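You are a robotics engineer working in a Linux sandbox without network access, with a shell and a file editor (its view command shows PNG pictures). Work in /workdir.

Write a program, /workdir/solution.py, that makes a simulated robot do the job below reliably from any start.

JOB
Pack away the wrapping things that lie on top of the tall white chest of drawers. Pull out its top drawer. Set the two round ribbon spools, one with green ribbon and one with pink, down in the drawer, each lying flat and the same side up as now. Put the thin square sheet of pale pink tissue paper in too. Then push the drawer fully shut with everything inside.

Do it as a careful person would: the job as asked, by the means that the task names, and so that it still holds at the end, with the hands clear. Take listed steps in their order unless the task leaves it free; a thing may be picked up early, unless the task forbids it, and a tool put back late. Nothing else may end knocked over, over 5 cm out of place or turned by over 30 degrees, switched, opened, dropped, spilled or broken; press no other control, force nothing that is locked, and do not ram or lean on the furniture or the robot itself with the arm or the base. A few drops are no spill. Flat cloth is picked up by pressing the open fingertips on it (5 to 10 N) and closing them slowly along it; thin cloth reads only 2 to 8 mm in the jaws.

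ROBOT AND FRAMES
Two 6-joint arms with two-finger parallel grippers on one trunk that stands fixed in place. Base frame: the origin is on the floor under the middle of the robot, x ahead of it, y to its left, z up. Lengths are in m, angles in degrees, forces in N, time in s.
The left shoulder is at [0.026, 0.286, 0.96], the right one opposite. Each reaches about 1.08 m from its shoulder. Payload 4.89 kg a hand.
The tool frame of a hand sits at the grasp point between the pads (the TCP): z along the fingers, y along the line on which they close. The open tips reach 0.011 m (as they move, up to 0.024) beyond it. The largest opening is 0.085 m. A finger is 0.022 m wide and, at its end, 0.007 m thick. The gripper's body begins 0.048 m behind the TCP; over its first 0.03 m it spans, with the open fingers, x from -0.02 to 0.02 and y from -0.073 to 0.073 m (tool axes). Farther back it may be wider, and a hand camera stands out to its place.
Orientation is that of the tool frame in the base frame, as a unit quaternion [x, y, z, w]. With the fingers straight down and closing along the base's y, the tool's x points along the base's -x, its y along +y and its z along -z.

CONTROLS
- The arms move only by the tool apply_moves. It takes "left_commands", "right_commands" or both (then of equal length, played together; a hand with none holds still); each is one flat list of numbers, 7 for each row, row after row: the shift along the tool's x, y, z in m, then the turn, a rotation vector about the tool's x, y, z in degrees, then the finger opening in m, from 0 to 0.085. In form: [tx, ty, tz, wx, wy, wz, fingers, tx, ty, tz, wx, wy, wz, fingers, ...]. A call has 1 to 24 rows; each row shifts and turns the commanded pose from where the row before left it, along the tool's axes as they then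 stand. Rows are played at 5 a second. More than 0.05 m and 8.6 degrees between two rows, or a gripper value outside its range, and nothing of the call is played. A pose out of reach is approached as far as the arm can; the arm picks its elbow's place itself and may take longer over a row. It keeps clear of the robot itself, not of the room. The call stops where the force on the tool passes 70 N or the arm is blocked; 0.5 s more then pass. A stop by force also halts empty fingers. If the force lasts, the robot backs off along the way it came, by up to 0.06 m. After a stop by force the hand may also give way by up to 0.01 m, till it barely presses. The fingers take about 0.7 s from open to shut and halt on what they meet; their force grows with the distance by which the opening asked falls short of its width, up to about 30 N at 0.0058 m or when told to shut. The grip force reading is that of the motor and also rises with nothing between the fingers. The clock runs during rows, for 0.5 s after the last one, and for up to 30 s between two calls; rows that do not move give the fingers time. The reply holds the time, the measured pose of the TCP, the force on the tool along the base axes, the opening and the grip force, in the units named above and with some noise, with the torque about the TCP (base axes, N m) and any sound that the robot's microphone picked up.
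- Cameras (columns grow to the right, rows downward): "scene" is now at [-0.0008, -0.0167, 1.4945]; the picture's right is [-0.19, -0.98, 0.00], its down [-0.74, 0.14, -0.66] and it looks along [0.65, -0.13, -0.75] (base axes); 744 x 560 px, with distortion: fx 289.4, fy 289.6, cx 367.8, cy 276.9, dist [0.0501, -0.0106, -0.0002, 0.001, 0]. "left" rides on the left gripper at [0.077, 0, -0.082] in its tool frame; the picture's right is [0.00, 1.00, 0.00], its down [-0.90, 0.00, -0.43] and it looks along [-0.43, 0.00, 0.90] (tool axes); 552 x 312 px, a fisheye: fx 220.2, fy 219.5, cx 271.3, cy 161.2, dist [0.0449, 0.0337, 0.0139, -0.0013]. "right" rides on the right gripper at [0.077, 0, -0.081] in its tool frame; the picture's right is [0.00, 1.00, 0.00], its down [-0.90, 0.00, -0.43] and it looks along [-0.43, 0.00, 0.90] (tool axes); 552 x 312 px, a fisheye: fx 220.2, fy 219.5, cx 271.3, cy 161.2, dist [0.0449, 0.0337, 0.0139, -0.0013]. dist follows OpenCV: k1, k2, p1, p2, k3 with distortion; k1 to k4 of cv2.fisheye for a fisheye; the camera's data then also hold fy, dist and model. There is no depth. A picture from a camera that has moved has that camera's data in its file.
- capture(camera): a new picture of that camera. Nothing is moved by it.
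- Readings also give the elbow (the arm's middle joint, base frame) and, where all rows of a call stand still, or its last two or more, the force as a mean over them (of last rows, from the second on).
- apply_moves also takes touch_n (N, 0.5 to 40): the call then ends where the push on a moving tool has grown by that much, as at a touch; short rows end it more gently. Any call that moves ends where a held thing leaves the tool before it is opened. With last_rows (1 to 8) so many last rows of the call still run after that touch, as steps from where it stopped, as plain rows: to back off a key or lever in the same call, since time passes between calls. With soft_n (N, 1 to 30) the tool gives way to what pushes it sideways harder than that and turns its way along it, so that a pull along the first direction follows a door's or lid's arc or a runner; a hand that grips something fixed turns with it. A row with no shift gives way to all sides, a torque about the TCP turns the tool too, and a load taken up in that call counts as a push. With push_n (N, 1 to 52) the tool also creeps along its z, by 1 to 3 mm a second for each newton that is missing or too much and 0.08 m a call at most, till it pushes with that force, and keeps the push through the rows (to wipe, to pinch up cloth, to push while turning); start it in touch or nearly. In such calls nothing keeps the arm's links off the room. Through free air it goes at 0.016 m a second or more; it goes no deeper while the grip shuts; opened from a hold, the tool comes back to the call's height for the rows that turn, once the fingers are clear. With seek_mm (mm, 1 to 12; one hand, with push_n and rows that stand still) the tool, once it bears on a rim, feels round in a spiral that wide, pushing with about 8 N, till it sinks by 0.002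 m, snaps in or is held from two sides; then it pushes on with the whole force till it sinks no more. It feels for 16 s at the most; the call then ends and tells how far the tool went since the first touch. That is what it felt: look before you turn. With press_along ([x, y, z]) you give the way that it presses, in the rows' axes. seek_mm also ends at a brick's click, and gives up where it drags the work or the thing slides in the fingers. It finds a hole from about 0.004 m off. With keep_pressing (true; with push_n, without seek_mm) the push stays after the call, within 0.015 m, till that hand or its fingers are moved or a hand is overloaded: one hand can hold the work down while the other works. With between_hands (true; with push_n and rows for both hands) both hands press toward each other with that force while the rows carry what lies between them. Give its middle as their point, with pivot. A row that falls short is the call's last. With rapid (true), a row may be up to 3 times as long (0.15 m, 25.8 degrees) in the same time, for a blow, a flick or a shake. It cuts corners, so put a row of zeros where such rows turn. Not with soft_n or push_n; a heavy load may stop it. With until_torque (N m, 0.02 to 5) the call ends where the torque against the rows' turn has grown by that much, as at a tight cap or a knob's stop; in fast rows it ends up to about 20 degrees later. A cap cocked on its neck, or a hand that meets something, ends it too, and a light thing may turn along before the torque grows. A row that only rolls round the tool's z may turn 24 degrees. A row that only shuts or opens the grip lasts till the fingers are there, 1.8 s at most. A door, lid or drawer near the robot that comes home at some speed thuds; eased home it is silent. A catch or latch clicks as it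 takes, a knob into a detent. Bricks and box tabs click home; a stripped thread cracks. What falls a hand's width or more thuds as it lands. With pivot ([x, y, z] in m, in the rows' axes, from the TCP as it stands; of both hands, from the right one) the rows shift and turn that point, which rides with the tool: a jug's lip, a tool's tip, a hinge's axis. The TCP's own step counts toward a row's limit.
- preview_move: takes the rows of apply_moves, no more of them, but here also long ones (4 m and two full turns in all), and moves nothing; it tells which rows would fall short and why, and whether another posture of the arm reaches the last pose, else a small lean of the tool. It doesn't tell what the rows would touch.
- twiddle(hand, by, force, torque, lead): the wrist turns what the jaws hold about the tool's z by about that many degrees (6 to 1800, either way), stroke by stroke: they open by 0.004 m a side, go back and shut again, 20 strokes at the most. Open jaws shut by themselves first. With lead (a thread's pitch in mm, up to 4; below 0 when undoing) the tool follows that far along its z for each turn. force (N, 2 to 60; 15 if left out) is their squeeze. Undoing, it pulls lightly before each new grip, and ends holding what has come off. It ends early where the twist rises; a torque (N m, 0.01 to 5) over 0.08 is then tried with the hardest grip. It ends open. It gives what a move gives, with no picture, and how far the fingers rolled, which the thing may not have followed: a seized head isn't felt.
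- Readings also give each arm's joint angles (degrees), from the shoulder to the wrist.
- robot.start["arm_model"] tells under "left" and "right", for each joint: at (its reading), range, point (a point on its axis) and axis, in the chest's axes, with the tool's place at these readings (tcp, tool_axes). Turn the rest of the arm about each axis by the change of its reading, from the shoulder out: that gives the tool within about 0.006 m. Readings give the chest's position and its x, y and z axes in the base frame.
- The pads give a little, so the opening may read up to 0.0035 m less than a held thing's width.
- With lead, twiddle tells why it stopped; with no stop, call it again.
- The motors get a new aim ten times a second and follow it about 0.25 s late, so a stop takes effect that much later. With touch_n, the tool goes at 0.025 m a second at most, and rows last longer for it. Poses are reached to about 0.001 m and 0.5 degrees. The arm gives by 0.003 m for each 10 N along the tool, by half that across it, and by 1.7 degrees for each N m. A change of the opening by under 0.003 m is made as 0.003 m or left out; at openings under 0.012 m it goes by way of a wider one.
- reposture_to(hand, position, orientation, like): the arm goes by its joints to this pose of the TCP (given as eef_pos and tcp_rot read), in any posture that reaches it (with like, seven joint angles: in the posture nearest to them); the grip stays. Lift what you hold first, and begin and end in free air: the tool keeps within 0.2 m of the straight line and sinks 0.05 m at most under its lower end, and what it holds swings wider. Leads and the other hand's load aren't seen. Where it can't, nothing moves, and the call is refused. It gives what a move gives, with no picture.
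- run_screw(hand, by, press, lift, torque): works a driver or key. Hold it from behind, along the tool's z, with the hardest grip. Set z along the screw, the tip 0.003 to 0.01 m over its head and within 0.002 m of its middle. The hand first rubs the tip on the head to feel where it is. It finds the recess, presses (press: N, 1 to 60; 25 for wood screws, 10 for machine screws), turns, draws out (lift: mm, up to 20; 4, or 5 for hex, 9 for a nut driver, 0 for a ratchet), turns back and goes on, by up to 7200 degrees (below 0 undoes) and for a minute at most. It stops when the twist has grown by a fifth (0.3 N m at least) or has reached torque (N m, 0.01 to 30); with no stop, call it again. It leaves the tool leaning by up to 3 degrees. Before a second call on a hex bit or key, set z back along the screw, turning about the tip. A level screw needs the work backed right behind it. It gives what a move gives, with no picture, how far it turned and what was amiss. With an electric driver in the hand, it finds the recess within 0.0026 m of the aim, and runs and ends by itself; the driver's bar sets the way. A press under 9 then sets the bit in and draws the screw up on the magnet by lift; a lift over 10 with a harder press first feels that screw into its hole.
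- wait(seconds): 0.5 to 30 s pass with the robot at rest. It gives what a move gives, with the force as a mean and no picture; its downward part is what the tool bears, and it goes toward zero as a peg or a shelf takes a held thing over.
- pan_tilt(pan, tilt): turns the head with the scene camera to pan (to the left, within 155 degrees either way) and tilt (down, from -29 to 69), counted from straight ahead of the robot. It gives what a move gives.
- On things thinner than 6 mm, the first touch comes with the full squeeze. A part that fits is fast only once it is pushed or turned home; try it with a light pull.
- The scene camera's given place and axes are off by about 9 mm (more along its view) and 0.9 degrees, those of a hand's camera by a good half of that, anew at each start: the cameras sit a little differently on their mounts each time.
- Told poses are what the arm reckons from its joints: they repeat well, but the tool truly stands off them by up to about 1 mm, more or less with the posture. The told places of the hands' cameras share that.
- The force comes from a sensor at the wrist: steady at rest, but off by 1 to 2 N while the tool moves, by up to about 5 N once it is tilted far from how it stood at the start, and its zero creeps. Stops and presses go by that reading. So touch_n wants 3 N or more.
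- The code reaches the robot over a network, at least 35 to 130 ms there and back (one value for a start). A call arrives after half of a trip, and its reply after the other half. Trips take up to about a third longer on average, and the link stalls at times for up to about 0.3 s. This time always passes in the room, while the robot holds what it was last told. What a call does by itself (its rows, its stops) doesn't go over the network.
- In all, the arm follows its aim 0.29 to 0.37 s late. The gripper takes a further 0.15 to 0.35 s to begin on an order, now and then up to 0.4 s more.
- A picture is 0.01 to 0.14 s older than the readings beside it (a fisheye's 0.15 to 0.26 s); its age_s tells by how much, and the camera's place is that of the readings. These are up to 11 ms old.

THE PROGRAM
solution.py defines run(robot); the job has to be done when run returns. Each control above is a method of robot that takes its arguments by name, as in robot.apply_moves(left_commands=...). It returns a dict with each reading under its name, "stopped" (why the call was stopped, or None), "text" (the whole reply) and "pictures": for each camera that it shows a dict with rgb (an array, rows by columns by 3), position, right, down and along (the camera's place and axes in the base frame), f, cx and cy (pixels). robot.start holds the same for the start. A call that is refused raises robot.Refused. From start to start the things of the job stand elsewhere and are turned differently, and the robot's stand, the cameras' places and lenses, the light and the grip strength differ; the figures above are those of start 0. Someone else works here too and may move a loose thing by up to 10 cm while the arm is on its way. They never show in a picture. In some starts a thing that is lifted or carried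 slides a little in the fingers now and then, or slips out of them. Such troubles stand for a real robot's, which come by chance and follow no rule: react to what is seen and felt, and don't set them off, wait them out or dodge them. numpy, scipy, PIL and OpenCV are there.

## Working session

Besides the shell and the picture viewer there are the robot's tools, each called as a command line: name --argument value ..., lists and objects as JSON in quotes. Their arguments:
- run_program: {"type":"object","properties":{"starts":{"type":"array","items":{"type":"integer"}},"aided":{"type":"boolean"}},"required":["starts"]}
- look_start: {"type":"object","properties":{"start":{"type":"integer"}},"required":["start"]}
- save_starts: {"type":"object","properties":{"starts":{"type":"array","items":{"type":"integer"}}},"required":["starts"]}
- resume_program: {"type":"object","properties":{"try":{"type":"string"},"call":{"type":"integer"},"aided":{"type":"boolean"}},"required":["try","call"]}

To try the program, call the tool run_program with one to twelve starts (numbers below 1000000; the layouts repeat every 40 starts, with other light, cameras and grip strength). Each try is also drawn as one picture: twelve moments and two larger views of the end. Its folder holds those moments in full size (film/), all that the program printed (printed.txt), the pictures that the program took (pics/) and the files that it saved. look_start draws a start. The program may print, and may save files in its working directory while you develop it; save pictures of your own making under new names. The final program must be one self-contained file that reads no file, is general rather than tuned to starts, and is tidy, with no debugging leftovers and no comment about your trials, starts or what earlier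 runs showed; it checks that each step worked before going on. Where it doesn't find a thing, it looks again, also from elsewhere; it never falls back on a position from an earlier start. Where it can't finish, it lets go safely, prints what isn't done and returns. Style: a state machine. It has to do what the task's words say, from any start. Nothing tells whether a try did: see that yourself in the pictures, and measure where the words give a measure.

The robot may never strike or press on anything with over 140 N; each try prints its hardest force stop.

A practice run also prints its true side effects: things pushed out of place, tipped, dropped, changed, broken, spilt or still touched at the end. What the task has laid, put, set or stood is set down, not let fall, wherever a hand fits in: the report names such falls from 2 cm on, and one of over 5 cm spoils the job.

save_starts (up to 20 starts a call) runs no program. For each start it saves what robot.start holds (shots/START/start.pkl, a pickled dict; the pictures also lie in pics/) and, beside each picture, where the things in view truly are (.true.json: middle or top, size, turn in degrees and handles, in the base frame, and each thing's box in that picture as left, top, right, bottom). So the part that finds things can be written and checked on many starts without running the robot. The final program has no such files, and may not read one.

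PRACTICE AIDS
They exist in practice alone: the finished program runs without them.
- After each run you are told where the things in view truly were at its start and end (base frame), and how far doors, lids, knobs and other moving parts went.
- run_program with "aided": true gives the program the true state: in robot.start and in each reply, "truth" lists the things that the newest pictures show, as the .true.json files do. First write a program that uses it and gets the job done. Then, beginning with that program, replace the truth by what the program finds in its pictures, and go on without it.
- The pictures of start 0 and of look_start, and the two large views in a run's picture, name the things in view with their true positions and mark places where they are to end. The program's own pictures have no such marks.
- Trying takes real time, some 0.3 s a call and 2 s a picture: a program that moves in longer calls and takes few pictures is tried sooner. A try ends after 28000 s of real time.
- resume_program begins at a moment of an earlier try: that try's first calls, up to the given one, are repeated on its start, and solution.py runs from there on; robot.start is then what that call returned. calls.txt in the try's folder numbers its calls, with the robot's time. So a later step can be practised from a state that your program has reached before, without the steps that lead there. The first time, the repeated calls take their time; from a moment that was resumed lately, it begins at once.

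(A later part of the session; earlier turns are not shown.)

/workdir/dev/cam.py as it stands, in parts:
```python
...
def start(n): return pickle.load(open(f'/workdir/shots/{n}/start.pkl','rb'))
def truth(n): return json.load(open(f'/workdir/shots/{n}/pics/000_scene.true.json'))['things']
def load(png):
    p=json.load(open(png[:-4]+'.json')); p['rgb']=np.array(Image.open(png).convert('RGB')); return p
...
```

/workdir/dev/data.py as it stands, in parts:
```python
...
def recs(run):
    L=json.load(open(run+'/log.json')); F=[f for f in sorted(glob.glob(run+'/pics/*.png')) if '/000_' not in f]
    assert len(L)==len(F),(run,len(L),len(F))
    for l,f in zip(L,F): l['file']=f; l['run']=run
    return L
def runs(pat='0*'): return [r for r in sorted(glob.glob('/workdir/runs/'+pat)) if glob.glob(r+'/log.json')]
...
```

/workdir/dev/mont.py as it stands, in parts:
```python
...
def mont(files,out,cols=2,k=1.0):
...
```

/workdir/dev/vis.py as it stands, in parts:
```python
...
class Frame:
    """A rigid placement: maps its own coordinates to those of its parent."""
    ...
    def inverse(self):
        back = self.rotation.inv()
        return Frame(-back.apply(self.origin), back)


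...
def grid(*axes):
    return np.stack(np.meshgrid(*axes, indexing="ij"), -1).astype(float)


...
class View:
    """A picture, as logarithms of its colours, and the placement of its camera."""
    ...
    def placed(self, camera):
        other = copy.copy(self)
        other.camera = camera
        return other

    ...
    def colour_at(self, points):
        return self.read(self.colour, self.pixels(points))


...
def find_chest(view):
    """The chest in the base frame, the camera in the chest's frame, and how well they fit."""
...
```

```bash
cd /workdir; cat dev/vis.py; cat dev/data.py; cat dev/mont.py; cat dev/t_h2.py
```

```text
import copy
from dataclasses import dataclass

import cv2
import numpy as np
from scipy.optimize import least_squares
from scipy.spatial.transform import Rotation

X, Y, Z = np.eye(3)

TOP_Z, SLAB = 0.95, 0.018
TOP_FRONT, TOP_BACK, TOP_HALF = -0.012, 0.438, 0.399
FACE_HALF, FACE_LOW = 0.384, 0.083
KNOB = np.array([-0.024, -0.201, 0.831])
KNOB_RADIUS = 0.0168
FLOOR_Z = 0.769
SPOOL_RADIUS, SPOOL_HEIGHT, FLANGE = 0.032, 0.02, 0.001
OPEN = 0.085
PAD_HALF, TIP_OPEN = 0.011, 0.011
PAD_SEEN = (0.0098, 0.0428, 0.0081)


class Frame:
    """A rigid placement: maps its own coordinates to those of its parent."""

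    def __init__(self, origin, rotation):
        self.origin, self.rotation = np.asarray(origin, float), rotation

    def __call__(self, points):
        return np.asarray(points, float) @ self.rotation.as_matrix().T + self.origin

    def __mul__(self, other):
        return Frame(self(other.origin), self.rotation * other.rotation)

    def inverse(self):
        back = self.rotation.inv()
        return Frame(-back.apply(self.origin), back)


def turn(axis, degrees):
    return Rotation.from_rotvec(np.asarray(axis) * degrees, degrees=True)


def grid(*axes):
    return np.stack(np.meshgrid(*axes, indexing="ij"), -1).astype(float)


def line(start, end, count):
    return np.linspace(np.asarray(start, float), np.asarray(end, float), count)


def unit(vectors):
    return vectors / (np.linalg.norm(vectors, axis=-1, keepdims=True) + 1e-12)


class View:
    """A picture, as logarithms of its colours, and the placement of its camera."""

    def __init__(self, picture):
        axes = np.array([picture["right"], picture["down"], picture["along"]], float)
        self.camera = Frame(picture["position"], Rotation.from_matrix(axes.T))
        self.focal = np.array([picture["f"], picture.get("fy", picture["f"])])
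        self.centre = np.array([picture["cx"], picture["cy"]])
        self.dist = np.asarray(picture["dist"], float)
        self.fisheye = picture.get("model") == "fisheye"
        rgb = np.asarray(picture["rgb"], np.float32)[..., :3]
        self.colour = np.log(cv2.GaussianBlur(rgb, (0, 0), 0.7) + 4.0)
        self.light = np.ascontiguousarray(self.colour[..., 1])

    def placed(self, camera):
        other = copy.copy(self)
        other.camera = camera
        return other

    def pixels(self, points):
        q = self.camera.inverse()(points)
        k = self.dist
        if self.fisheye:
            r = np.hypot(q[..., 0], q[..., 1]) + 1e-12
            a = np.arctan2(r, q[..., 2])
            bent = a * np.polyval([k[3], k[2], k[1], k[0], 1.0], a * a)
            flat = q[..., :2] * (bent / r)[..., None]
        else:
            flat = np.clip(q[..., :2] / np.maximum(q[..., 2:], 1e-3), -2.0, 2.0)
            r2 = (flat ** 2).sum(-1, keepdims=True)
            skew = np.array([k[3], k[2]])
            gain = np.polyval([k[4], k[1], k[0], 1.0], r2) + 2 * (flat @ skew)[..., None]
            flat = flat * gain + r2 * skew
        return flat * self.focal + self.centre

    def read(self, image, pixels):
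        """The image's values at these pixels; NaN outside the picture."""
        flat = np.asarray(pixels, np.float32).reshape(-1, 2)
        rows = np.resize(flat, (-(-len(flat) // 1024), 1024, 2))
        values = cv2.remap(image, rows, None, cv2.INTER_LINEAR, borderValue=(np.nan,) * 4)
        values = values.reshape((-1,) + image.shape[2:])[:len(flat)]
        return values.reshape(pixels.shape[:-1] + image.shape[2:])

    def light_at(self, points):
        return self.read(self.light, self.pixels(points))

    def colour_at(self, points):
        return self.read(self.colour, self.pixels(points))


@dataclass
class Edges:
    """Points on edges, with the edge's direction and a direction to its darker side."""
    points: np.ndarray
    along: np.ndarray
    darker: np.ndarray

    @staticmethod
    def straight(*segments):
        parts = [(line(a, b, n), np.tile(unit(np.subtract(b, a)), (n, 1)), np.tile(side, (n, 1)))
                 for a, b, n, side in segments]
        return Edges(*(np.concatenate(column) for column in zip(*parts)))


def fit_edges(view, edges, pixels_of, start, guess, spread, reaches, least_step=0.02):
    """Adjusts the parameters of pixels_of(parameters, points) till the edges lie on the picture's.

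    Returns the parameters and the share of the edge points that found their edge.
    """
    now = np.asarray(start, float)
    for reach in reaches:
        at = pixels_of(now, edges.points)
        along = unit(pixels_of(now, edges.points + 1e-3 * edges.along) - at)
        normal = np.stack([-along[:, 1], along[:, 0]], -1)
        darker = pixels_of(now, edges.points + 1e-3 * edges.darker) - at
        normal *= np.sign((normal * darker).sum(-1, keepdims=True))
        offsets = np.arange(-reach - 0.75, reach + 0.76, 0.25)
        across = at[:, None] + offsets[:, None] * normal[:, None]
        profile = np.exp(sum(view.read(view.light, across + s * along[:, None]) for s in (-1, 0, 1)) / 3)
        drop = np.nan_to_num((profile[:, :-6] - profile[:, 6:]) / profile.mean(1, keepdims=True))
        best = drop.argmax(1)
        seen = (drop.max(1) > least_step) & (best > 0) & (best < drop.shape[1] - 1)
        if seen.sum() < 8:
            return now, 0.0
        found = at + offsets[3:-3][best, None] * normal

        def gaps(parameters):
            return ((pixels_of(parameters, edges.points) - found) * normal).sum(-1)[seen]

        weight = np.ones(seen.sum())
        for _ in range(3):
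            now = least_squares(lambda p: np.r_[weight * gaps(p), (p - guess) / spread], now,
                                x_scale=spread, method="lm").x
            weight = 1 / np.sqrt(1 + (gaps(now) / (0.25 * reach)) ** 2)
    return now, float((np.abs(gaps(now)) < 1.2).sum() / len(seen))


def chest_edges(with_slab):
    """The shut chest's outline, and the two close-set front edges of its top slab."""
    front, back, half, top = TOP_FRONT, TOP_BACK, TOP_HALF, TOP_Z
    outline = [
        ((back, half - 0.02, top), (back, 0.02 - half, top), 24, X),
        ((front + 0.02, half, top), (back - 0.02, half, top), 16, Y),
        ((front + 0.02, -half, top), (back - 0.02, -half, top), 16, -Y),
        ((0, FACE_HALF, top - 0.06), (0, FACE_HALF, FACE_LOW + 0.03), 20, Y),
        ((0, -FACE_HALF, top - 0.06), (0, -FACE_HALF, FACE_LOW + 0.03), 20, -Y),
        ((0, FACE_HALF - 0.04, FACE_LOW), (0, 0.04 - FACE_HALF, FACE_LOW), 20, -Z)]
    slab = [((front, half - 0.03, z), (front, 0.03 - half, z), 24, -Z) for z in (top, top - SLAB)]
    return Edges.straight(*outline, *(slab if with_slab else []))


def find_chest(view):
    """The chest in the base frame, the camera in the chest's frame, and how well they fit."""
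    outline = chest_edges(False)
    places = grid(np.arange(0.45, 1.05, 0.015), np.arange(-0.4, 0.41, 0.015), [0.0]).reshape(-1, 1, 3)
    margin = 0.02 * outline.darker[::2]
    starts = []
    for yaw in np.arange(-21, 22, 3):
        inner, outer = (view.light_at(places + turn(Z, yaw).apply(outline.points[::2] + s * margin))
                        for s in (-1, 1))
        score = np.clip(np.nan_to_num(inner - outer), -0.2, 0.2).mean(1)
        starts.append((score.max(), *places[score.argmax(), 0, :2], yaw))

    def frames(p):
        error = Frame(p[3:6], Rotation.from_rotvec(p[6:], degrees=True))
        chest = Frame([p[0], p[1], 0], turn(Z, p[2]))
        return chest, chest.inverse() * view.camera * error

    def pixels_of(p, points):
        return view.placed(frames(p)[1]).pixels(points)

    def fit(start):
        guess = np.r_[start[1:], np.zeros(6)]
        spread = np.array([0.1, 0.1, 10, 0.005, 0.005, 0.008, 0.6, 0.6, 0.6])
        rough, _ = fit_edges(view, outline, pixels_of, guess, guess, spread, (8, 4, 2.5))
        return fit_edges(view, chest_edges(True), pixels_of, rough, guess, spread, (2, 2))

    best, share = max(map(fit, sorted(starts, reverse=True)[:3]), key=lambda result: result[1])
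    return *frames(best), share


def near_rim(view, centres, angles):
    """Level unit vectors from each centre, at these angles from the way to the camera."""
    to_camera = view.camera.origin - centres
    bearing = np.arctan2(to_camera[..., 1], to_camera[..., 0])[..., None] + np.radians(angles)
    return np.stack([np.cos(bearing), np.sin(bearing), 0 * bearing], -1)


def ribbon_cues(view, feet):
    """For spools standing at these feet: how clearly the ribbon's dark band shows, and its redness."""
    rim = feet[..., None, :] + SPOOL_RADIUS * near_rim(view, feet, np.linspace(-60, 60, 7))
    ground, band, flange = (view.colour_at(rim + h * SPOOL_HEIGHT * Z) for h in (-0.45, 0.55, 1.45))
    darkness = (np.minimum(ground, flange) - band)[..., 1]
    clarity = np.sort(np.clip(np.nan_to_num(darkness, nan=-1.0), -0.3, 1.0), -1)[..., 1:5].mean(-1)
    tint = (band - flange)[..., 1:-1, :]
    return clarity, np.nan_to_num(tint[..., 0] - tint[..., 1]).mean(-1)


def fingertip_edges():
    half, gap, tip = PAD_SEEN
    segments = []
    for side in (1, -1):
        inner = side * gap
        segments += [((half, inner + side * 0.0015, tip), (half, inner + side * 0.0055, tip), 8, -Z),
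                     ((half - 0.002, inner, tip), (0.002 - half, inner, tip), 12, side * Y),
                     ((-half, inner, tip - 0.002), (-half, inner, tip - 0.028), 16, side * Y)]
    return Edges.straight(*segments)


def mount_error(view):
    """The camera's offset from its told place, from the open fingertips; the view is in the tool's frame."""
    edges = fingertip_edges()
    shifts = grid(*[np.arange(-0.015, 0.0151, 0.001)] * 3).reshape(-1, 1, 3)
    behind, finger = (view.light_at(edges.points[::2] + s * 0.0012 * edges.darker[::2] - shifts) for s in (-1, 1))
    best = shifts[np.clip(np.nan_to_num(behind - finger), -0.5, 0.5).mean(1).argmax(), 0]

    def error(p):
        return Frame(p[:3], Rotation.from_rotvec(p[3:], degrees=True))

    def pixels_of(p, points):
        return view.placed(view.camera * error(p)).pixels(points)

    start = np.r_[view.camera.rotation.inv().apply(best), 0, 0, 0]
    spread = np.array([0.004, 0.004, 0.004, 0.3, 0.3, 0.3])
    fitted, share = fit_edges(view, edges, pixels_of, start, np.zeros(6), spread, (4, 2.5, 2), 0.15)
    return error(fitted) if share > 0.8 else None


def fit_spool(view, foot):
    """Refines a spool's foot on the near arcs of its two flanges; also tells how well they fit."""
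    out = near_rim(view, foot, np.linspace(-72, 72, 25))
    rim, along, up = SPOOL_RADIUS * out, np.cross(Z, out), np.tile(Z, (len(out), 1))
    edges = Edges(np.r_[rim, rim + (SPOOL_HEIGHT - FLANGE) * Z], np.r_[along, along], np.r_[up, -up])
    return fit_edges(view, edges, lambda p, points: view.pixels(points + p), foot, foot,
                     np.array([0.03, 0.03, 0.001]), (5, 3, 2), 0.08)


def find_knob(view, expected):
    """The knob's head near the expected place and at its height: a round, shiny patch; None if not seen."""
    angles = np.linspace(0, 2 * np.pi, 32, endpoint=False)
    ring = KNOB_RADIUS * np.stack([0 * angles, np.cos(angles), np.sin(angles)], -1)
    busy = np.minimum(np.hypot(cv2.Sobel(view.light, -1, 1, 0), cv2.Sobel(view.light, -1, 0, 1)) / 8, 0.08)
    places = expected + grid(np.arange(-0.06, 0.05, 0.002), np.arange(-0.05, 0.05, 0.002), [0.0]).reshape(-1, 1, 3)
    inner = view.read(busy, view.pixels(places + np.r_[0.85 * ring, 0.55 * ring[::2], 0.25 * ring[::4]]))
    outer = view.read(busy, view.pixels(places + 1.3 * ring))
    shine = np.nan_to_num(inner.mean(1) - outer.mean(1))
    if shine.max() < 0.012:
        return None
    near = grid(np.arange(-0.02, 0.03, 0.001), np.arange(-0.01, 0.01, 0.0005), [0.0]).reshape(-1, 1, 3)
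    places = places[shine.argmax()] + near
    inner, outer, beyond = (view.colour_at(places + k * ring) for k in (0.9, 1.08, 1.26))
    outline = np.minimum(np.abs(inner - outer).mean(-1), 0.15) - np.minimum(np.abs(outer - beyond).mean(-1), 0.15)
    return places[np.nan_to_num(outline.mean(1)).argmax(), 0]
import json,glob,numpy as np
from cam import *
def recs(run):
    L=json.load(open(run+'/log.json')); F=[f for f in sorted(glob.glob(run+'/pics/*.png')) if '/000_' not in f]
    assert len(L)==len(F),(run,len(L),len(F))
    for l,f in zip(L,F): l['file']=f; l['run']=run
    return L
def runs(pat='0*'): return [r for r in sorted(glob.glob('/workdir/runs/'+pat)) if glob.glob(r+'/log.json')]
def th(r,key):
    t=[x for x in r['truth'] if key in x['name']]
    return t[0] if t else None
def chest_of(R):
    D=th([r for r in R if r['label']=='survey'][0],'chest drawer'); return np.mean(D['handles'],0)
import sys,glob,numpy as np,cv2
from PIL import Image
def mont(files,out,cols=2,k=1.0):
    ims=[]
    for f in files:
        im=np.array(Image.open(f).convert('RGB')) if isinstance(f,str) else f
        if k!=1: im=cv2.resize(im,None,fx=k,fy=k,interpolation=cv2.INTER_CUBIC if k>1 else cv2.INTER_AREA)
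        im=im.copy()
        if isinstance(f,str): cv2.putText(im,'/'.join(f.split('/')[-3::2])[-34:],(4,14),0,.45,(0,255,0),1)
        ims.append(im)
    H=max(i.shape[0] for i in ims);W=max(i.shape[1] for i in ims)
    rows=-(-len(ims)//cols); M=np.zeros((rows*H,cols*W,3),np.uint8)
    for n,i in enumerate(ims): M[n//cols*H:n//cols*H+i.shape[0],n%cols*W:n%cols*W+i.shape[1]]=i
    Image.fromarray(M).save(out)
if __name__=='__main__':
    mont(sys.argv[3:],'/workdir/view/a.png',int(sys.argv[1]),float(sys.argv[2]))
from data import *
from vis import *
from mont import mont
np.set_printoptions(precision=1,suppress=True,linewidth=170)
A={};bad=[]
for run in runs():
    R=recs(run); K=chest_of(R)
    def toolof(r): return Frame(r['last']['right_eef_pos'],Rotation.from_quat(r['last']['right_tcp_rot']))
    r=[r for r in R if r['label']=='knob1'][0]; v=View(load(r['file'])); e=mount_error(v.placed(toolof(r).inverse()*v.camera))
    for r in R:
        if r['label'] in('spool1','spool2','placed','held0','held1'):
            v=View(load(r['file'])); v=v.placed(v.camera*e)
            ts=[t for t in r['truth'] if 'spool' in t['name']]; t=min(ts,key=lambda t:np.linalg.norm(np.array(t['centre'])-r['last']['right_eef_pos']))
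            f=np.array(t['centre'])-[0,0,.01]; c,red=ribbon_cues(v,f); p,sh=fit_spool(v,f+[.002,.001,0])
            A.setdefault(r['label'],[]).append(np.r_[(p-f)*1000,sh*100,c*100])
            if sh<.6 and r['label']!='held0' and r['label']!='held1': bad.append(r['file']); print(r['file'],r['label'],t['name'],sh,c)
for k,a in A.items():
    a=np.array(a); print(k,'med',np.nanmedian(a,0),'min',np.nanmin(a,0),'max',np.nanmax(a,0))
if bad: mont(bad[:4],'../view/a.png',2,1)
```

```bash
cd /workdir/dev; cat cam.py; python3 - <<'E'
from data import *
from mont import mont
F=[]
for run in runs():
    R=recs(run)
    r=[r for r in R if r['label']=='survey'][0]
    im=load(r['file'])['rgb'][100:330,200:560]
    F.append(np.ascontiguousarray(im))
mont(F,'../view/a.png',3,1.4)
E
```

```text
import numpy as np, cv2, pickle, json
from PIL import Image
class Cam:
    def __init__(s,p):
        s.rgb=p.get('rgb'); s.o=np.array(p['position'],float)
        R=np.array([p['right'],p['down'],p['along']],float)
        u,_,vt=np.linalg.svd(R); s.R=u@vt
        s.K=np.array([[p['f'],0,p['cx']],[0,p.get('fy',p['f']),p['cy']],[0,0,1.]])
        s.d=np.array(p['dist'],float); s.fish=p.get('model')=='fisheye'
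    def proj(s,P):
        P=np.asarray(P,float); sh=P.shape[:-1]
        q=(P.reshape(-1,3)-s.o)@s.R.T
        if s.fish:
            r=np.hypot(q[:,0],q[:,1])+1e-12; th=np.arctan2(r,q[:,2]); t2=th*th
            k=s.d; td=th*(1+t2*(k[0]+t2*(k[1]+t2*(k[2]+t2*k[3]))))
            x=q[:,0]/r*td; y=q[:,1]/r*td
        else:
            a=q[:,0]/q[:,2]; b=q[:,1]/q[:,2]; r2=a*a+b*b; k=s.d
            g=1+r2*(k[0]+r2*(k[1]+r2*k[4]))
            x=a*g+2*k[2]*a*b+k[3]*(r2+2*a*a); y=b*g+k[2]*(r2+2*b*b)+2*k[3]*a*b
        return np.stack([s.K[0,0]*x+s.K[0,2],s.K[1,1]*y+s.K[1,2]],-1).reshape(sh+(2,))
    def ray(s,uv):
        uv=np.asarray(uv,float); sh=uv.shape[:-1]; uv=uv.reshape(-1,1,2)
        n=(cv2.fisheye.undistortPoints(uv,s.K,s.d) if s.fish else cv2.undistortPoints(uv,s.K,s.d)).reshape(-1,2)
        v=np.c_[n,np.ones(len(n))]@s.R
        return (v/np.linalg.norm(v,axis=1,keepdims=True)).reshape(sh+(3,))
    def hit(s,uv,axis,val):
        v=s.ray(uv); t=(val-s.o[axis])/v[...,axis]
        return s.o+v*t[...,None]
def start(n): return pickle.load(open(f'/workdir/shots/{n}/start.pkl','rb'))
def truth(n): return json.load(open(f'/workdir/shots/{n}/pics/000_scene.true.json'))['things']
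def load(png):
    p=json.load(open(png[:-4]+'.json')); p['rgb']=np.array(Image.open(png).convert('RGB')); return p
def tri(pairs):
    A=np.zeros((3,3));b=np.zeros(3)
    for o,v in pairs:
        M=np.eye(3)-np.outer(v,v);A+=M;b+=M@o
    return np.linalg.solve(A,b)
def crop(img,box,k,path,grid=10):
    x0,y0,x1,y1=box
    c=cv2.resize(img[y0:y1,x0:x1],None,fx=k,fy=k,interpolation=cv2.INTER_CUBIC).copy()
    if grid:
      for x in range((x0//grid+1)*grid,x1,grid):
        X=int((x-x0+.5)*k); cv2.line(c,(X,0),(X,6),(255,255,0),1)
        if x%(grid*5)==0: cv2.putText(c,str(x),(X-12,20),0,.4,(255,255,0),1)
      for y in range((y0//grid+1)*grid,y1,grid):
        Y=int((y-y0+.5)*k); cv2.line(c,(0,Y),(6,Y),(255,255,0),1)
        if y%(grid*5)==0: cv2.putText(c,str(y),(8,Y+4),0,.4,(255,255,0),1)
    Image.fromarray(c).save(path)
```

View /workdir/view/a.png

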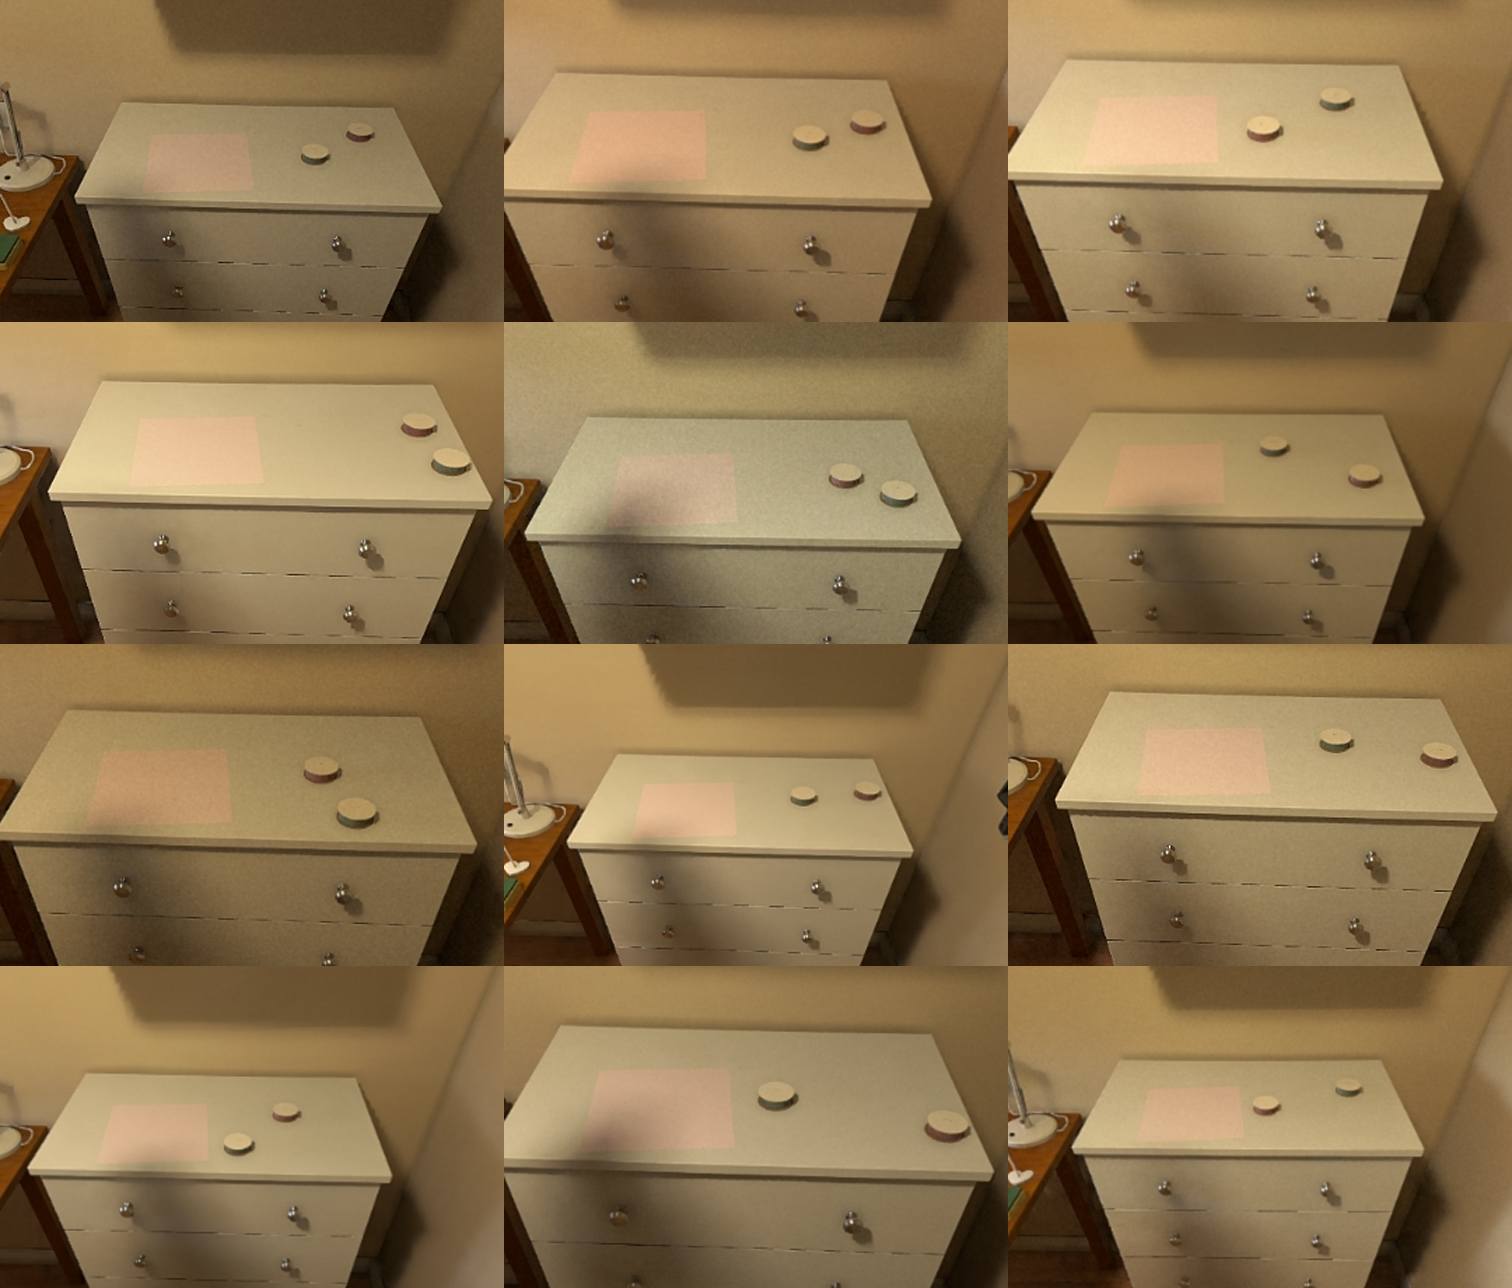

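```bash
cd /workdir/dev; cat > t_tis.py <<'E'
from data import *
from vis import *
from mont import mont
import pickle,os
np.set_printoptions(precision=3,suppress=True,linewidth=170)
def chest_cam(run,R):
    f=run+'/chest.pkl'
    if not os.path.exists(f):
        r=[r for r in R if r['label']=='survey'][0]
        ch,cam,sh=find_chest(View(load(r['file'])))
        pickle.dump((ch.origin,ch.rotation.as_quat(),cam.origin,cam.rotation.as_quat()),open(f,'wb'))
    a=pickle.load(open(f,'rb'))
    return Frame(a[0],Rotation.from_quat(a[1])),Frame(a[2],Rotation.from_quat(a[3]))
if __name__=='__main__':
  F=[]
  for run in runs():
    R=recs(run); ch,cam=chest_cam(run,R)
    S=[r for r in R if r['cam']=='scene']
    print(run,[r['label'] for r in S])
    last=[r for r in S if r['label']=='choose'][-1]
    for r in (last,):
        im=load(r['file'])['rgb'][130:430,170:590]
        v=View(load(r['file']))
        c=cv2.GaussianBlur(v.colour,(0,0),1.5)[130:430,170:590]
        p=c[...,0]+c[...,2]-2*c[...,1]
        p-=np.median(p[50:150,100:300])
        F+=[np.ascontiguousarray(im),np.repeat(np.clip(100+p*400,0,255).astype(np.uint8)[...,None],3,-1)]
  mont(F,'../view/a.png',4,1)
E
python3 t_tis.py
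```

```text
/workdir/runs/006_start0 ['survey', 'choose', 'choose', 'choose', 'choose', 'choose', 'tissue1', 'carried', 'choose', 'end']
/workdir/runs/006_start1 ['survey', 'choose', 'choose', 'choose', 'choose', 'choose', 'tissue1', 'carried', 'choose', 'end']
/workdir/runs/006_start2 ['survey', 'choose', 'choose', 'choose', 'choose', 'choose', 'tissue1', 'carried', 'choose', 'end']
/workdir/runs/006_start5 ['survey', 'choose', 'choose', 'choose', 'choose', 'choose', 'tissue1', 'carried', 'choose', 'end']
/workdir/runs/007_start10 ['survey', 'choose', 'choose', 'choose', 'choose', 'choose', 'tissue1', 'carried', 'choose', 'end']
/workdir/runs/007_start11 ['survey', 'choose', 'choose', 'choose', 'choose', 'choose', 'tissue1', 'carried', 'choose', 'end']
/workdir/runs/007_start12 ['survey', 'choose', 'choose', 'choose', 'choose', 'choose', 'tissue1', 'carried', 'choose', 'end']
/workdir/runs/007_start4 ['survey', 'choose', 'choose', 'choose', 'choose', 'choose', 'tissue1', 'carried', 'choose', 'end']
/workdir/runs/007_start6 ['survey', 'choose', 'choose', 'choose', 'choose', 'choose', 'tissue1', 'carried', 'choose', 'end']
/workdir/runs/007_start7 ['survey', 'choose', 'choose', 'choose', 'choose', 'choose', 'tissue1', 'carried', 'choose', 'end']
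/workdir/runs/007_start8 ['survey', 'choose', 'choose', 'choose', 'choose', 'choose', 'tissue1', 'carried', 'choose', 'end']
/workdir/runs/007_start9 ['survey', 'choose', 'choose', 'choose', 'choose', 'choose', 'tissue1', 'carried', 'choose', 'end']
```

View /workdir/view/a.png

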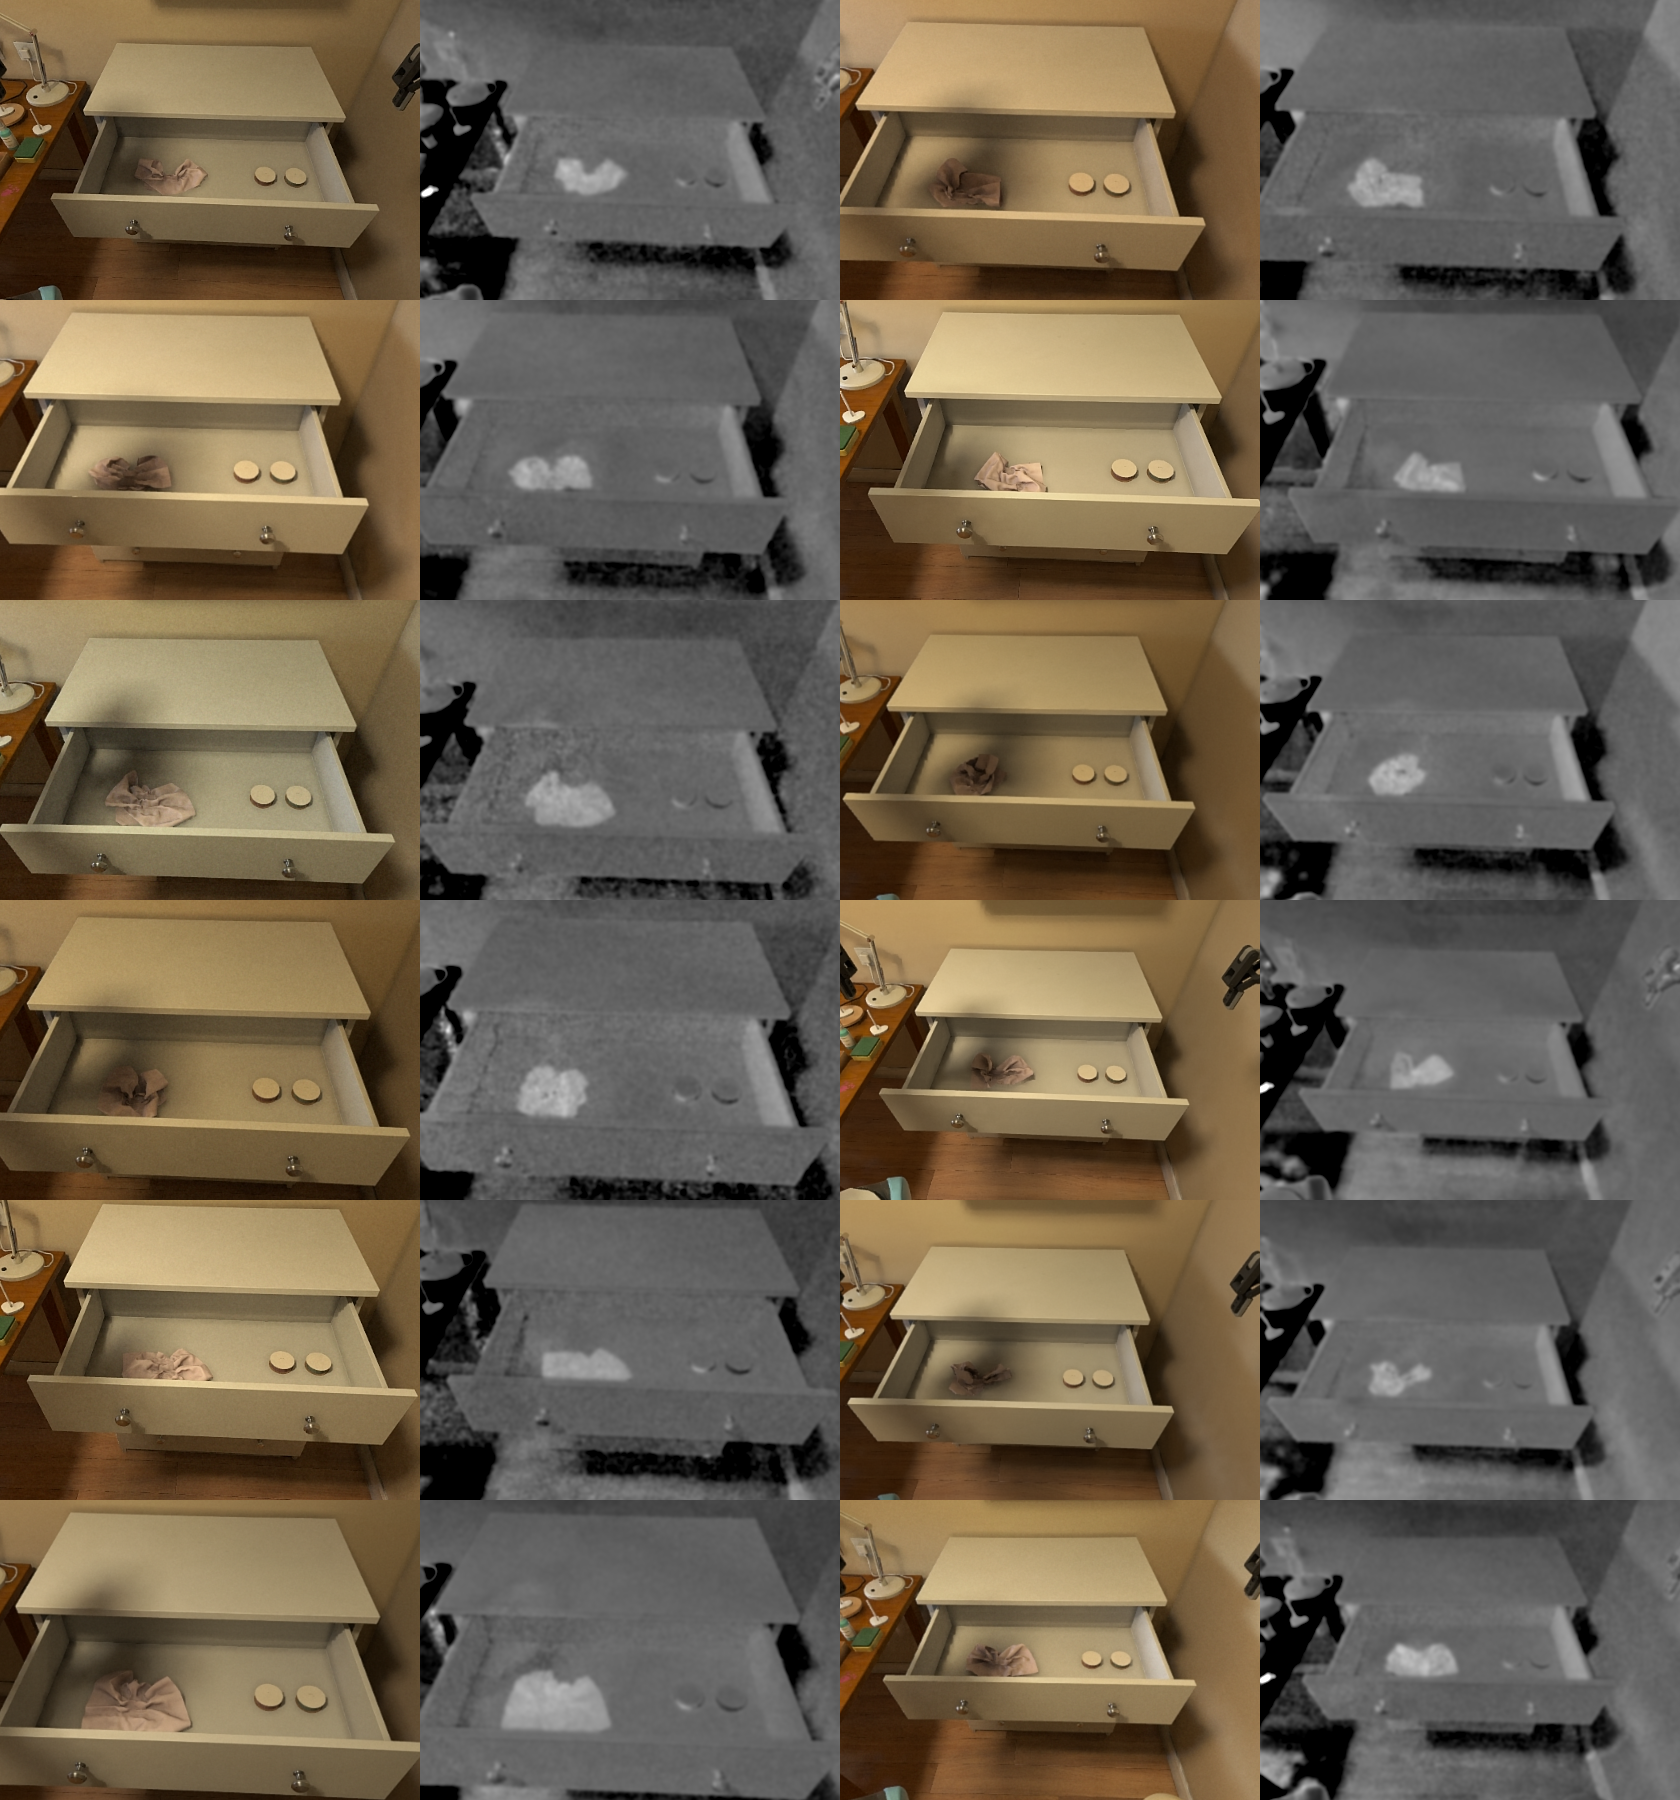

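```bash
cd /workdir/dev; cat > t_tis2.py <<'E'
from t_tis import *
for run in runs():
    R=recs(run); ch,cam=chest_cam(run,R)
    r=[r for r in R if r['label']=='survey'][0]; v=View(load(r['file'])).placed(cam)
    g=grid(np.arange(0,.43,.005),np.arange(-.39,.391,.005),[TOP_Z])[:,:,0]
    c=cv2.GaussianBlur(v.colour_at(g),(0,0),1.5); ref=np.median(c.reshape(-1,3),0); d=c-ref
    rg=d[...,0]-d[...,1]; bg=d[...,2]-d[...,1]
    T=ch.inverse()(th(r,'tissue')['centre'])
    ins=np.abs(g-T)[...,:2].max(-1)<.1; out=(np.abs(g-T)[...,:2].max(-1)>.16)&(g[...,1]>0)
    p=rg+np.minimum(rg,bg)
    print(run[-10:],'ref',np.exp(ref).round(),'in rg',np.percentile(rg[ins],[1,50]),'bg',np.percentile(bg[ins],[1,50]),'p',np.percentile(p[ins],[1,50]),'| out p',np.percentile(p[out],[50,99,100]),'rg',np.percentile(rg[out],[99]))
E
python3 t_tis2.py
```

```text
006_start0 ref [164. 145. 106.] in rg [0.069 0.074] bg [0.054 0.067] p [0.127 0.141] | out p [-0.008  0.005  0.009] rg [0.009]
006_start1 ref [195. 163. 117.] in rg [0.065 0.073] bg [0.045 0.055] p [0.12  0.128] | out p [-0.011  0.002  0.006] rg [0.001]
006_start2 ref [216. 189. 141.] in rg [0.026 0.052] bg [0.047 0.054] p [0.053 0.103] | out p [-0.008  0.007  0.009] rg [0.006]
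006_start5 ref [209. 185. 138.] in rg [0.027 0.052] bg [0.048 0.053] p [0.055 0.103] | out p [-0.008  0.004  0.006] rg [0.005]
07_start10 ref [184. 170. 133.] in rg [0.047 0.065] bg [0.028 0.051] p [0.094 0.116] | out p [-0.013  0.003  0.008] rg [0.006]
07_start11 ref [175. 148. 100.] in rg [0.064 0.073] bg [0.047 0.057] p [0.12  0.131] | out p [-0.013 -0.002  0.003] rg [0.008]
07_start12 ref [168. 142.  94.] in rg [0.068 0.074] bg [0.045 0.059] p [0.121 0.134] | out p [-0.008  0.005  0.012] rg [0.011]
007_start4 ref [198. 175. 129.] in rg [0.059 0.072] bg [0.046 0.063] p [0.118 0.135] | out p [-0.01   0.001  0.01 ] rg [0.007]
007_start6 ref [196. 172. 125.] in rg [0.042 0.064] bg [0.057 0.065] p [0.084 0.127] | out p [-0.006  0.008  0.026] rg [0.009]
007_start7 ref [187. 166. 123.] in rg [0.064 0.07 ] bg [0.056 0.069] p [0.125 0.137] | out p [-0.012 -0.003 -0.   ] rg [0.006]
007_start8 ref [176. 155. 117.] in rg [0.064 0.072] bg [0.047 0.057] p [0.12 0.13] | out p [-0.017 -0.008 -0.006] rg [0.002]
007_start9 ref [190. 167. 121.] in rg [0.042 0.062] bg [0.052 0.064] p [0.085 0.12 ] | out p [-0.016  0.003  0.006] rg [0.014]
```

save_starts --starts '[40,41,42,43,44,45,46,47,48,49,50,51,52,53,54,55,56,57,58,59]'

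```text
shots/40: start.pkl, pics/000_scene.true.json, pics/000_right.true.json, pics/000_left.true.json
shots/41: start.pkl, pics/000_scene.true.json, pics/000_right.true.json, pics/000_left.true.json
shots/42: start.pkl, pics/000_scene.true.json, pics/000_right.true.json, pics/000_left.true.json
shots/43: start.pkl, pics/000_scene.true.json, pics/000_right.true.json, pics/000_left.true.json
shots/44: start.pkl, pics/000_scene.true.json, pics/000_right.true.json, pics/000_left.true.json
shots/45: start.pkl, pics/000_scene.true.json, pics/000_right.true.json, pics/000_left.true.json
shots/46: start.pkl, pics/000_scene.true.json, pics/000_right.true.json, pics/000_left.true.json
shots/47: start.pkl, pics/000_scene.true.json, pics/000_right.true.json, pics/000_left.true.json
shots/48: start.pkl, pics/000_scene.true.json, pics/000_right.true.json, pics/000_left.true.json
shots/49: start.pkl, pics/000_scene.true.json, pics/000_right.true.json, pics/000_left.true.json
shots/50: start.pkl, pics/000_scene.true.json, pics/000_right.true.json, pics/000_left.true.json
shots/51: start.pkl, pics/000_scene.true.json, pics/000_right.true.json, pics/000_left.true.json
shots/52: start.pkl, pics/000_scene.true.json, pics/000_right.true.json, pics/000_left.true.json
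shots/53: start.pkl, pics/000_scene.true.json, pics/000_right.true.json, pics/000_left.true.json
shots/54: start.pkl, pics/000_scene.true.json, pics/000_right.true.json, pics/000_left.true.json
shots/55: start.pkl, pics/000_scene.true.json, pics/000_right.true.json, pics/000_left.true.json
shots/56: start.pkl, pics/000_scene.true.json, pics/000_right.true.json, pics/000_left.true.json
shots/57: start.pkl, pics/000_scene.true.json, pics/000_right.true.json, pics/000_left.true.json
shots/58: start.pkl, pics/000_scene.true.json, pics/000_right.true.json, pics/000_left.true.json
shots/59: start.pkl, pics/000_scene.true.json, pics/000_right.true.json, pics/000_left.true.json
```

```bash
cd /workdir/dev; python3 - <<'E'
from data import *
from mont import mont
F=[f'/workdir/shots/{n}/pics/000_scene.png' for n in range(40,60)]
mont(F,'../view/a.png',5,.5)
for n in list(range(40,60)):
    T=truth(n); D=[t for t in T if 'chest drawer' in t['name']]
    s=start(n)
    print(n,[ (t['name'][:8],np.round(t['centre'],3).tolist()) for t in T if 'spool' in t['name'] or 'tissue' in t['name']], np.round(np.mean(D[0]['handles'],0),3) if D and 'handles' in D[0] else None, s['left_eef_pos'], s['right_eef_pos'])
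E
```

```text
40 [('spool of', [0.872, -0.163, 0.96]), ('spool of', [0.981, -0.291, 0.96]), ('pink tis', [0.85, 0.12, 0.95])] [ 0.683 -0.02   0.831] [0.504, 0.2473, 1.2184] [0.5256, -0.1951, 1.168]
41 [('spool of', [0.867, -0.113, 0.96]), ('spool of', [0.931, -0.237, 0.96]), ('pink tis', [0.85, 0.22, 0.95])] [0.683 0.08  0.831] [0.4877, 0.2757, 1.2045] [0.5391, -0.1545, 1.1683]
42 [('spool of', [1.009, -0.151, 0.96]), ('spool of', [0.888, 0.002, 0.96]), ('pink tis', [0.9, 0.22, 0.95])] [0.733 0.08  0.831] [0.4887, 0.2751, 1.2463] [0.4692, -0.0675, 1.1833]
43 [('spool of', [0.765, -0.281, 0.96]), ('spool of', [0.88, -0.057, 0.96]), ('pink tis', [0.8, 0.17, 0.95])] [0.633 0.03  0.831] [0.485, 0.2814, 1.2349] [0.5304, -0.1817, 1.18]
44 [('spool of', [0.903, -0.134, 0.96]), ('spool of', [0.934, -0.307, 0.96]), ('pink tis', [0.85, 0.17, 0.95])] [0.683 0.03  0.831] [0.5108, 0.2313, 1.1761] [0.3726, -0.1089, 1.2438]
45 [('spool of', [0.849, -0.368, 0.96]), ('spool of', [0.986, -0.337, 0.96]), ('pink tis', [0.9, 0.12, 0.95])] [ 0.733 -0.02   0.831] [0.4403, 0.1762, 1.2187] [0.4931, -0.2654, 1.2486]
46 [('spool of', [0.969, -0.149, 0.96]), ('spool of', [0.919, -0.35, 0.96]), ('pink tis', [0.9, 0.12, 0.95])] [ 0.733 -0.02   0.831] [0.535, 0.1657, 1.158] [0.5239, -0.199, 1.1705]
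47 [('spool of', [0.786, 0.019, 0.96]), ('spool of', [0.93, -0.1, 0.96]), ('pink tis', [0.85, 0.22, 0.95])] [0.683 0.08  0.831] [0.569, 0.3522, 1.1615] [0.4612, -0.1105, 1.2087]
48 [('spool of', [0.826, -0.034, 0.96]), ('spool of', [0.746, -0.316, 0.96]), ('pink tis', [0.8, 0.17, 0.95])] [0.633 0.03  0.831] [0.4835, 0.2833, 1.2233] [0.5422, -0.1415, 1.1521]
49 [('spool of', [1.007, -0.239, 0.96]), ('spool of', [0.914, -0.017, 0.96]), ('pink tis', [0.9, 0.17, 0.95])] [0.733 0.03  0.831] [0.4353, 0.1874, 1.2311] [0.457, -0.1264, 1.1913]
50 [('spool of', [0.77, -0.278, 0.96]), ('spool of', [0.832, -0.183, 0.96]), ('pink tis', [0.8, 0.17, 0.95])] [0.633 0.03  0.831] [0.4395, 0.1773, 1.2369] [0.4521, -0.1424, 1.241]
51 [('spool of', [0.953, -0.021, 0.96]), ('spool of', [0.828, -0.218, 0.96]), ('pink tis', [0.85, 0.22, 0.95])] [0.683 0.08  0.831] [0.425, 0.2109, 1.2512] [0.4545, -0.1361, 1.2063]
52 [('spool of', [0.759, -0.179, 0.96]), ('spool of', [0.896, -0.129, 0.96]), ('pink tis', [0.85, 0.17, 0.95])] [0.683 0.03  0.831] [0.5574, 0.2455, 1.1601] [0.5224, -0.2034, 1.1656]
53 [('spool of', [0.866, -0.318, 0.96]), ('spool of', [0.75, -0.109, 0.96]), ('pink tis', [0.85, 0.12, 0.95])] [ 0.683 -0.02   0.831] [0.4909, 0.2704, 1.1817] [0.4498, -0.15, 1.2034]
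54 [('spool of', [0.904, -0.173, 0.96]), ('spool of', [0.813, -0.275, 0.96]), ('pink tis', [0.8, 0.17, 0.95])] [0.633 0.03  0.831] [0.4834, 0.284, 1.2317] [0.4358, -0.1869, 1.2391]
55 [('spool of', [0.862, -0.199, 0.96]), ('spool of', [0.897, -0.333, 0.96]), ('pink tis', [0.85, 0.17, 0.95])] [0.683 0.03  0.831] [0.4334, 0.192, 1.2387] [0.4328, -0.1936, 1.2352]
56 [('spool of', [0.974, -0.176, 0.96]), ('spool of', [0.848, -0.268, 0.96]), ('pink tis', [0.9, 0.12, 0.95])] [ 0.733 -0.02   0.831] [0.5308, 0.1802, 1.1859] [0.4532, -0.1392, 1.2273]
57 [('spool of', [0.841, -0.13, 0.96]), ('spool of', [0.953, -0.197, 0.96]), ('pink tis', [0.8, 0.17, 0.95])] [0.633 0.03  0.831] [0.5109, 0.2281, 1.2254] [0.4612, -0.1084, 1.1751]
58 [('spool of', [0.934, -0.129, 0.96]), ('spool of', [0.728, -0.246, 0.96]), ('pink tis', [0.85, 0.12, 0.95])] [ 0.683 -0.02   0.831] [0.558, 0.3194, 1.1597] [0.5253, -0.1956, 1.1488]
59 [('spool of', [0.963, -0.101, 0.96]), ('spool of', [0.754, -0.068, 0.96]), ('pink tis', [0.85, 0.22, 0.95])] [0.683 0.08  0.831] [0.4841, 0.2834, 1.2535] [0.5452, -0.1327, 1.1613]
```

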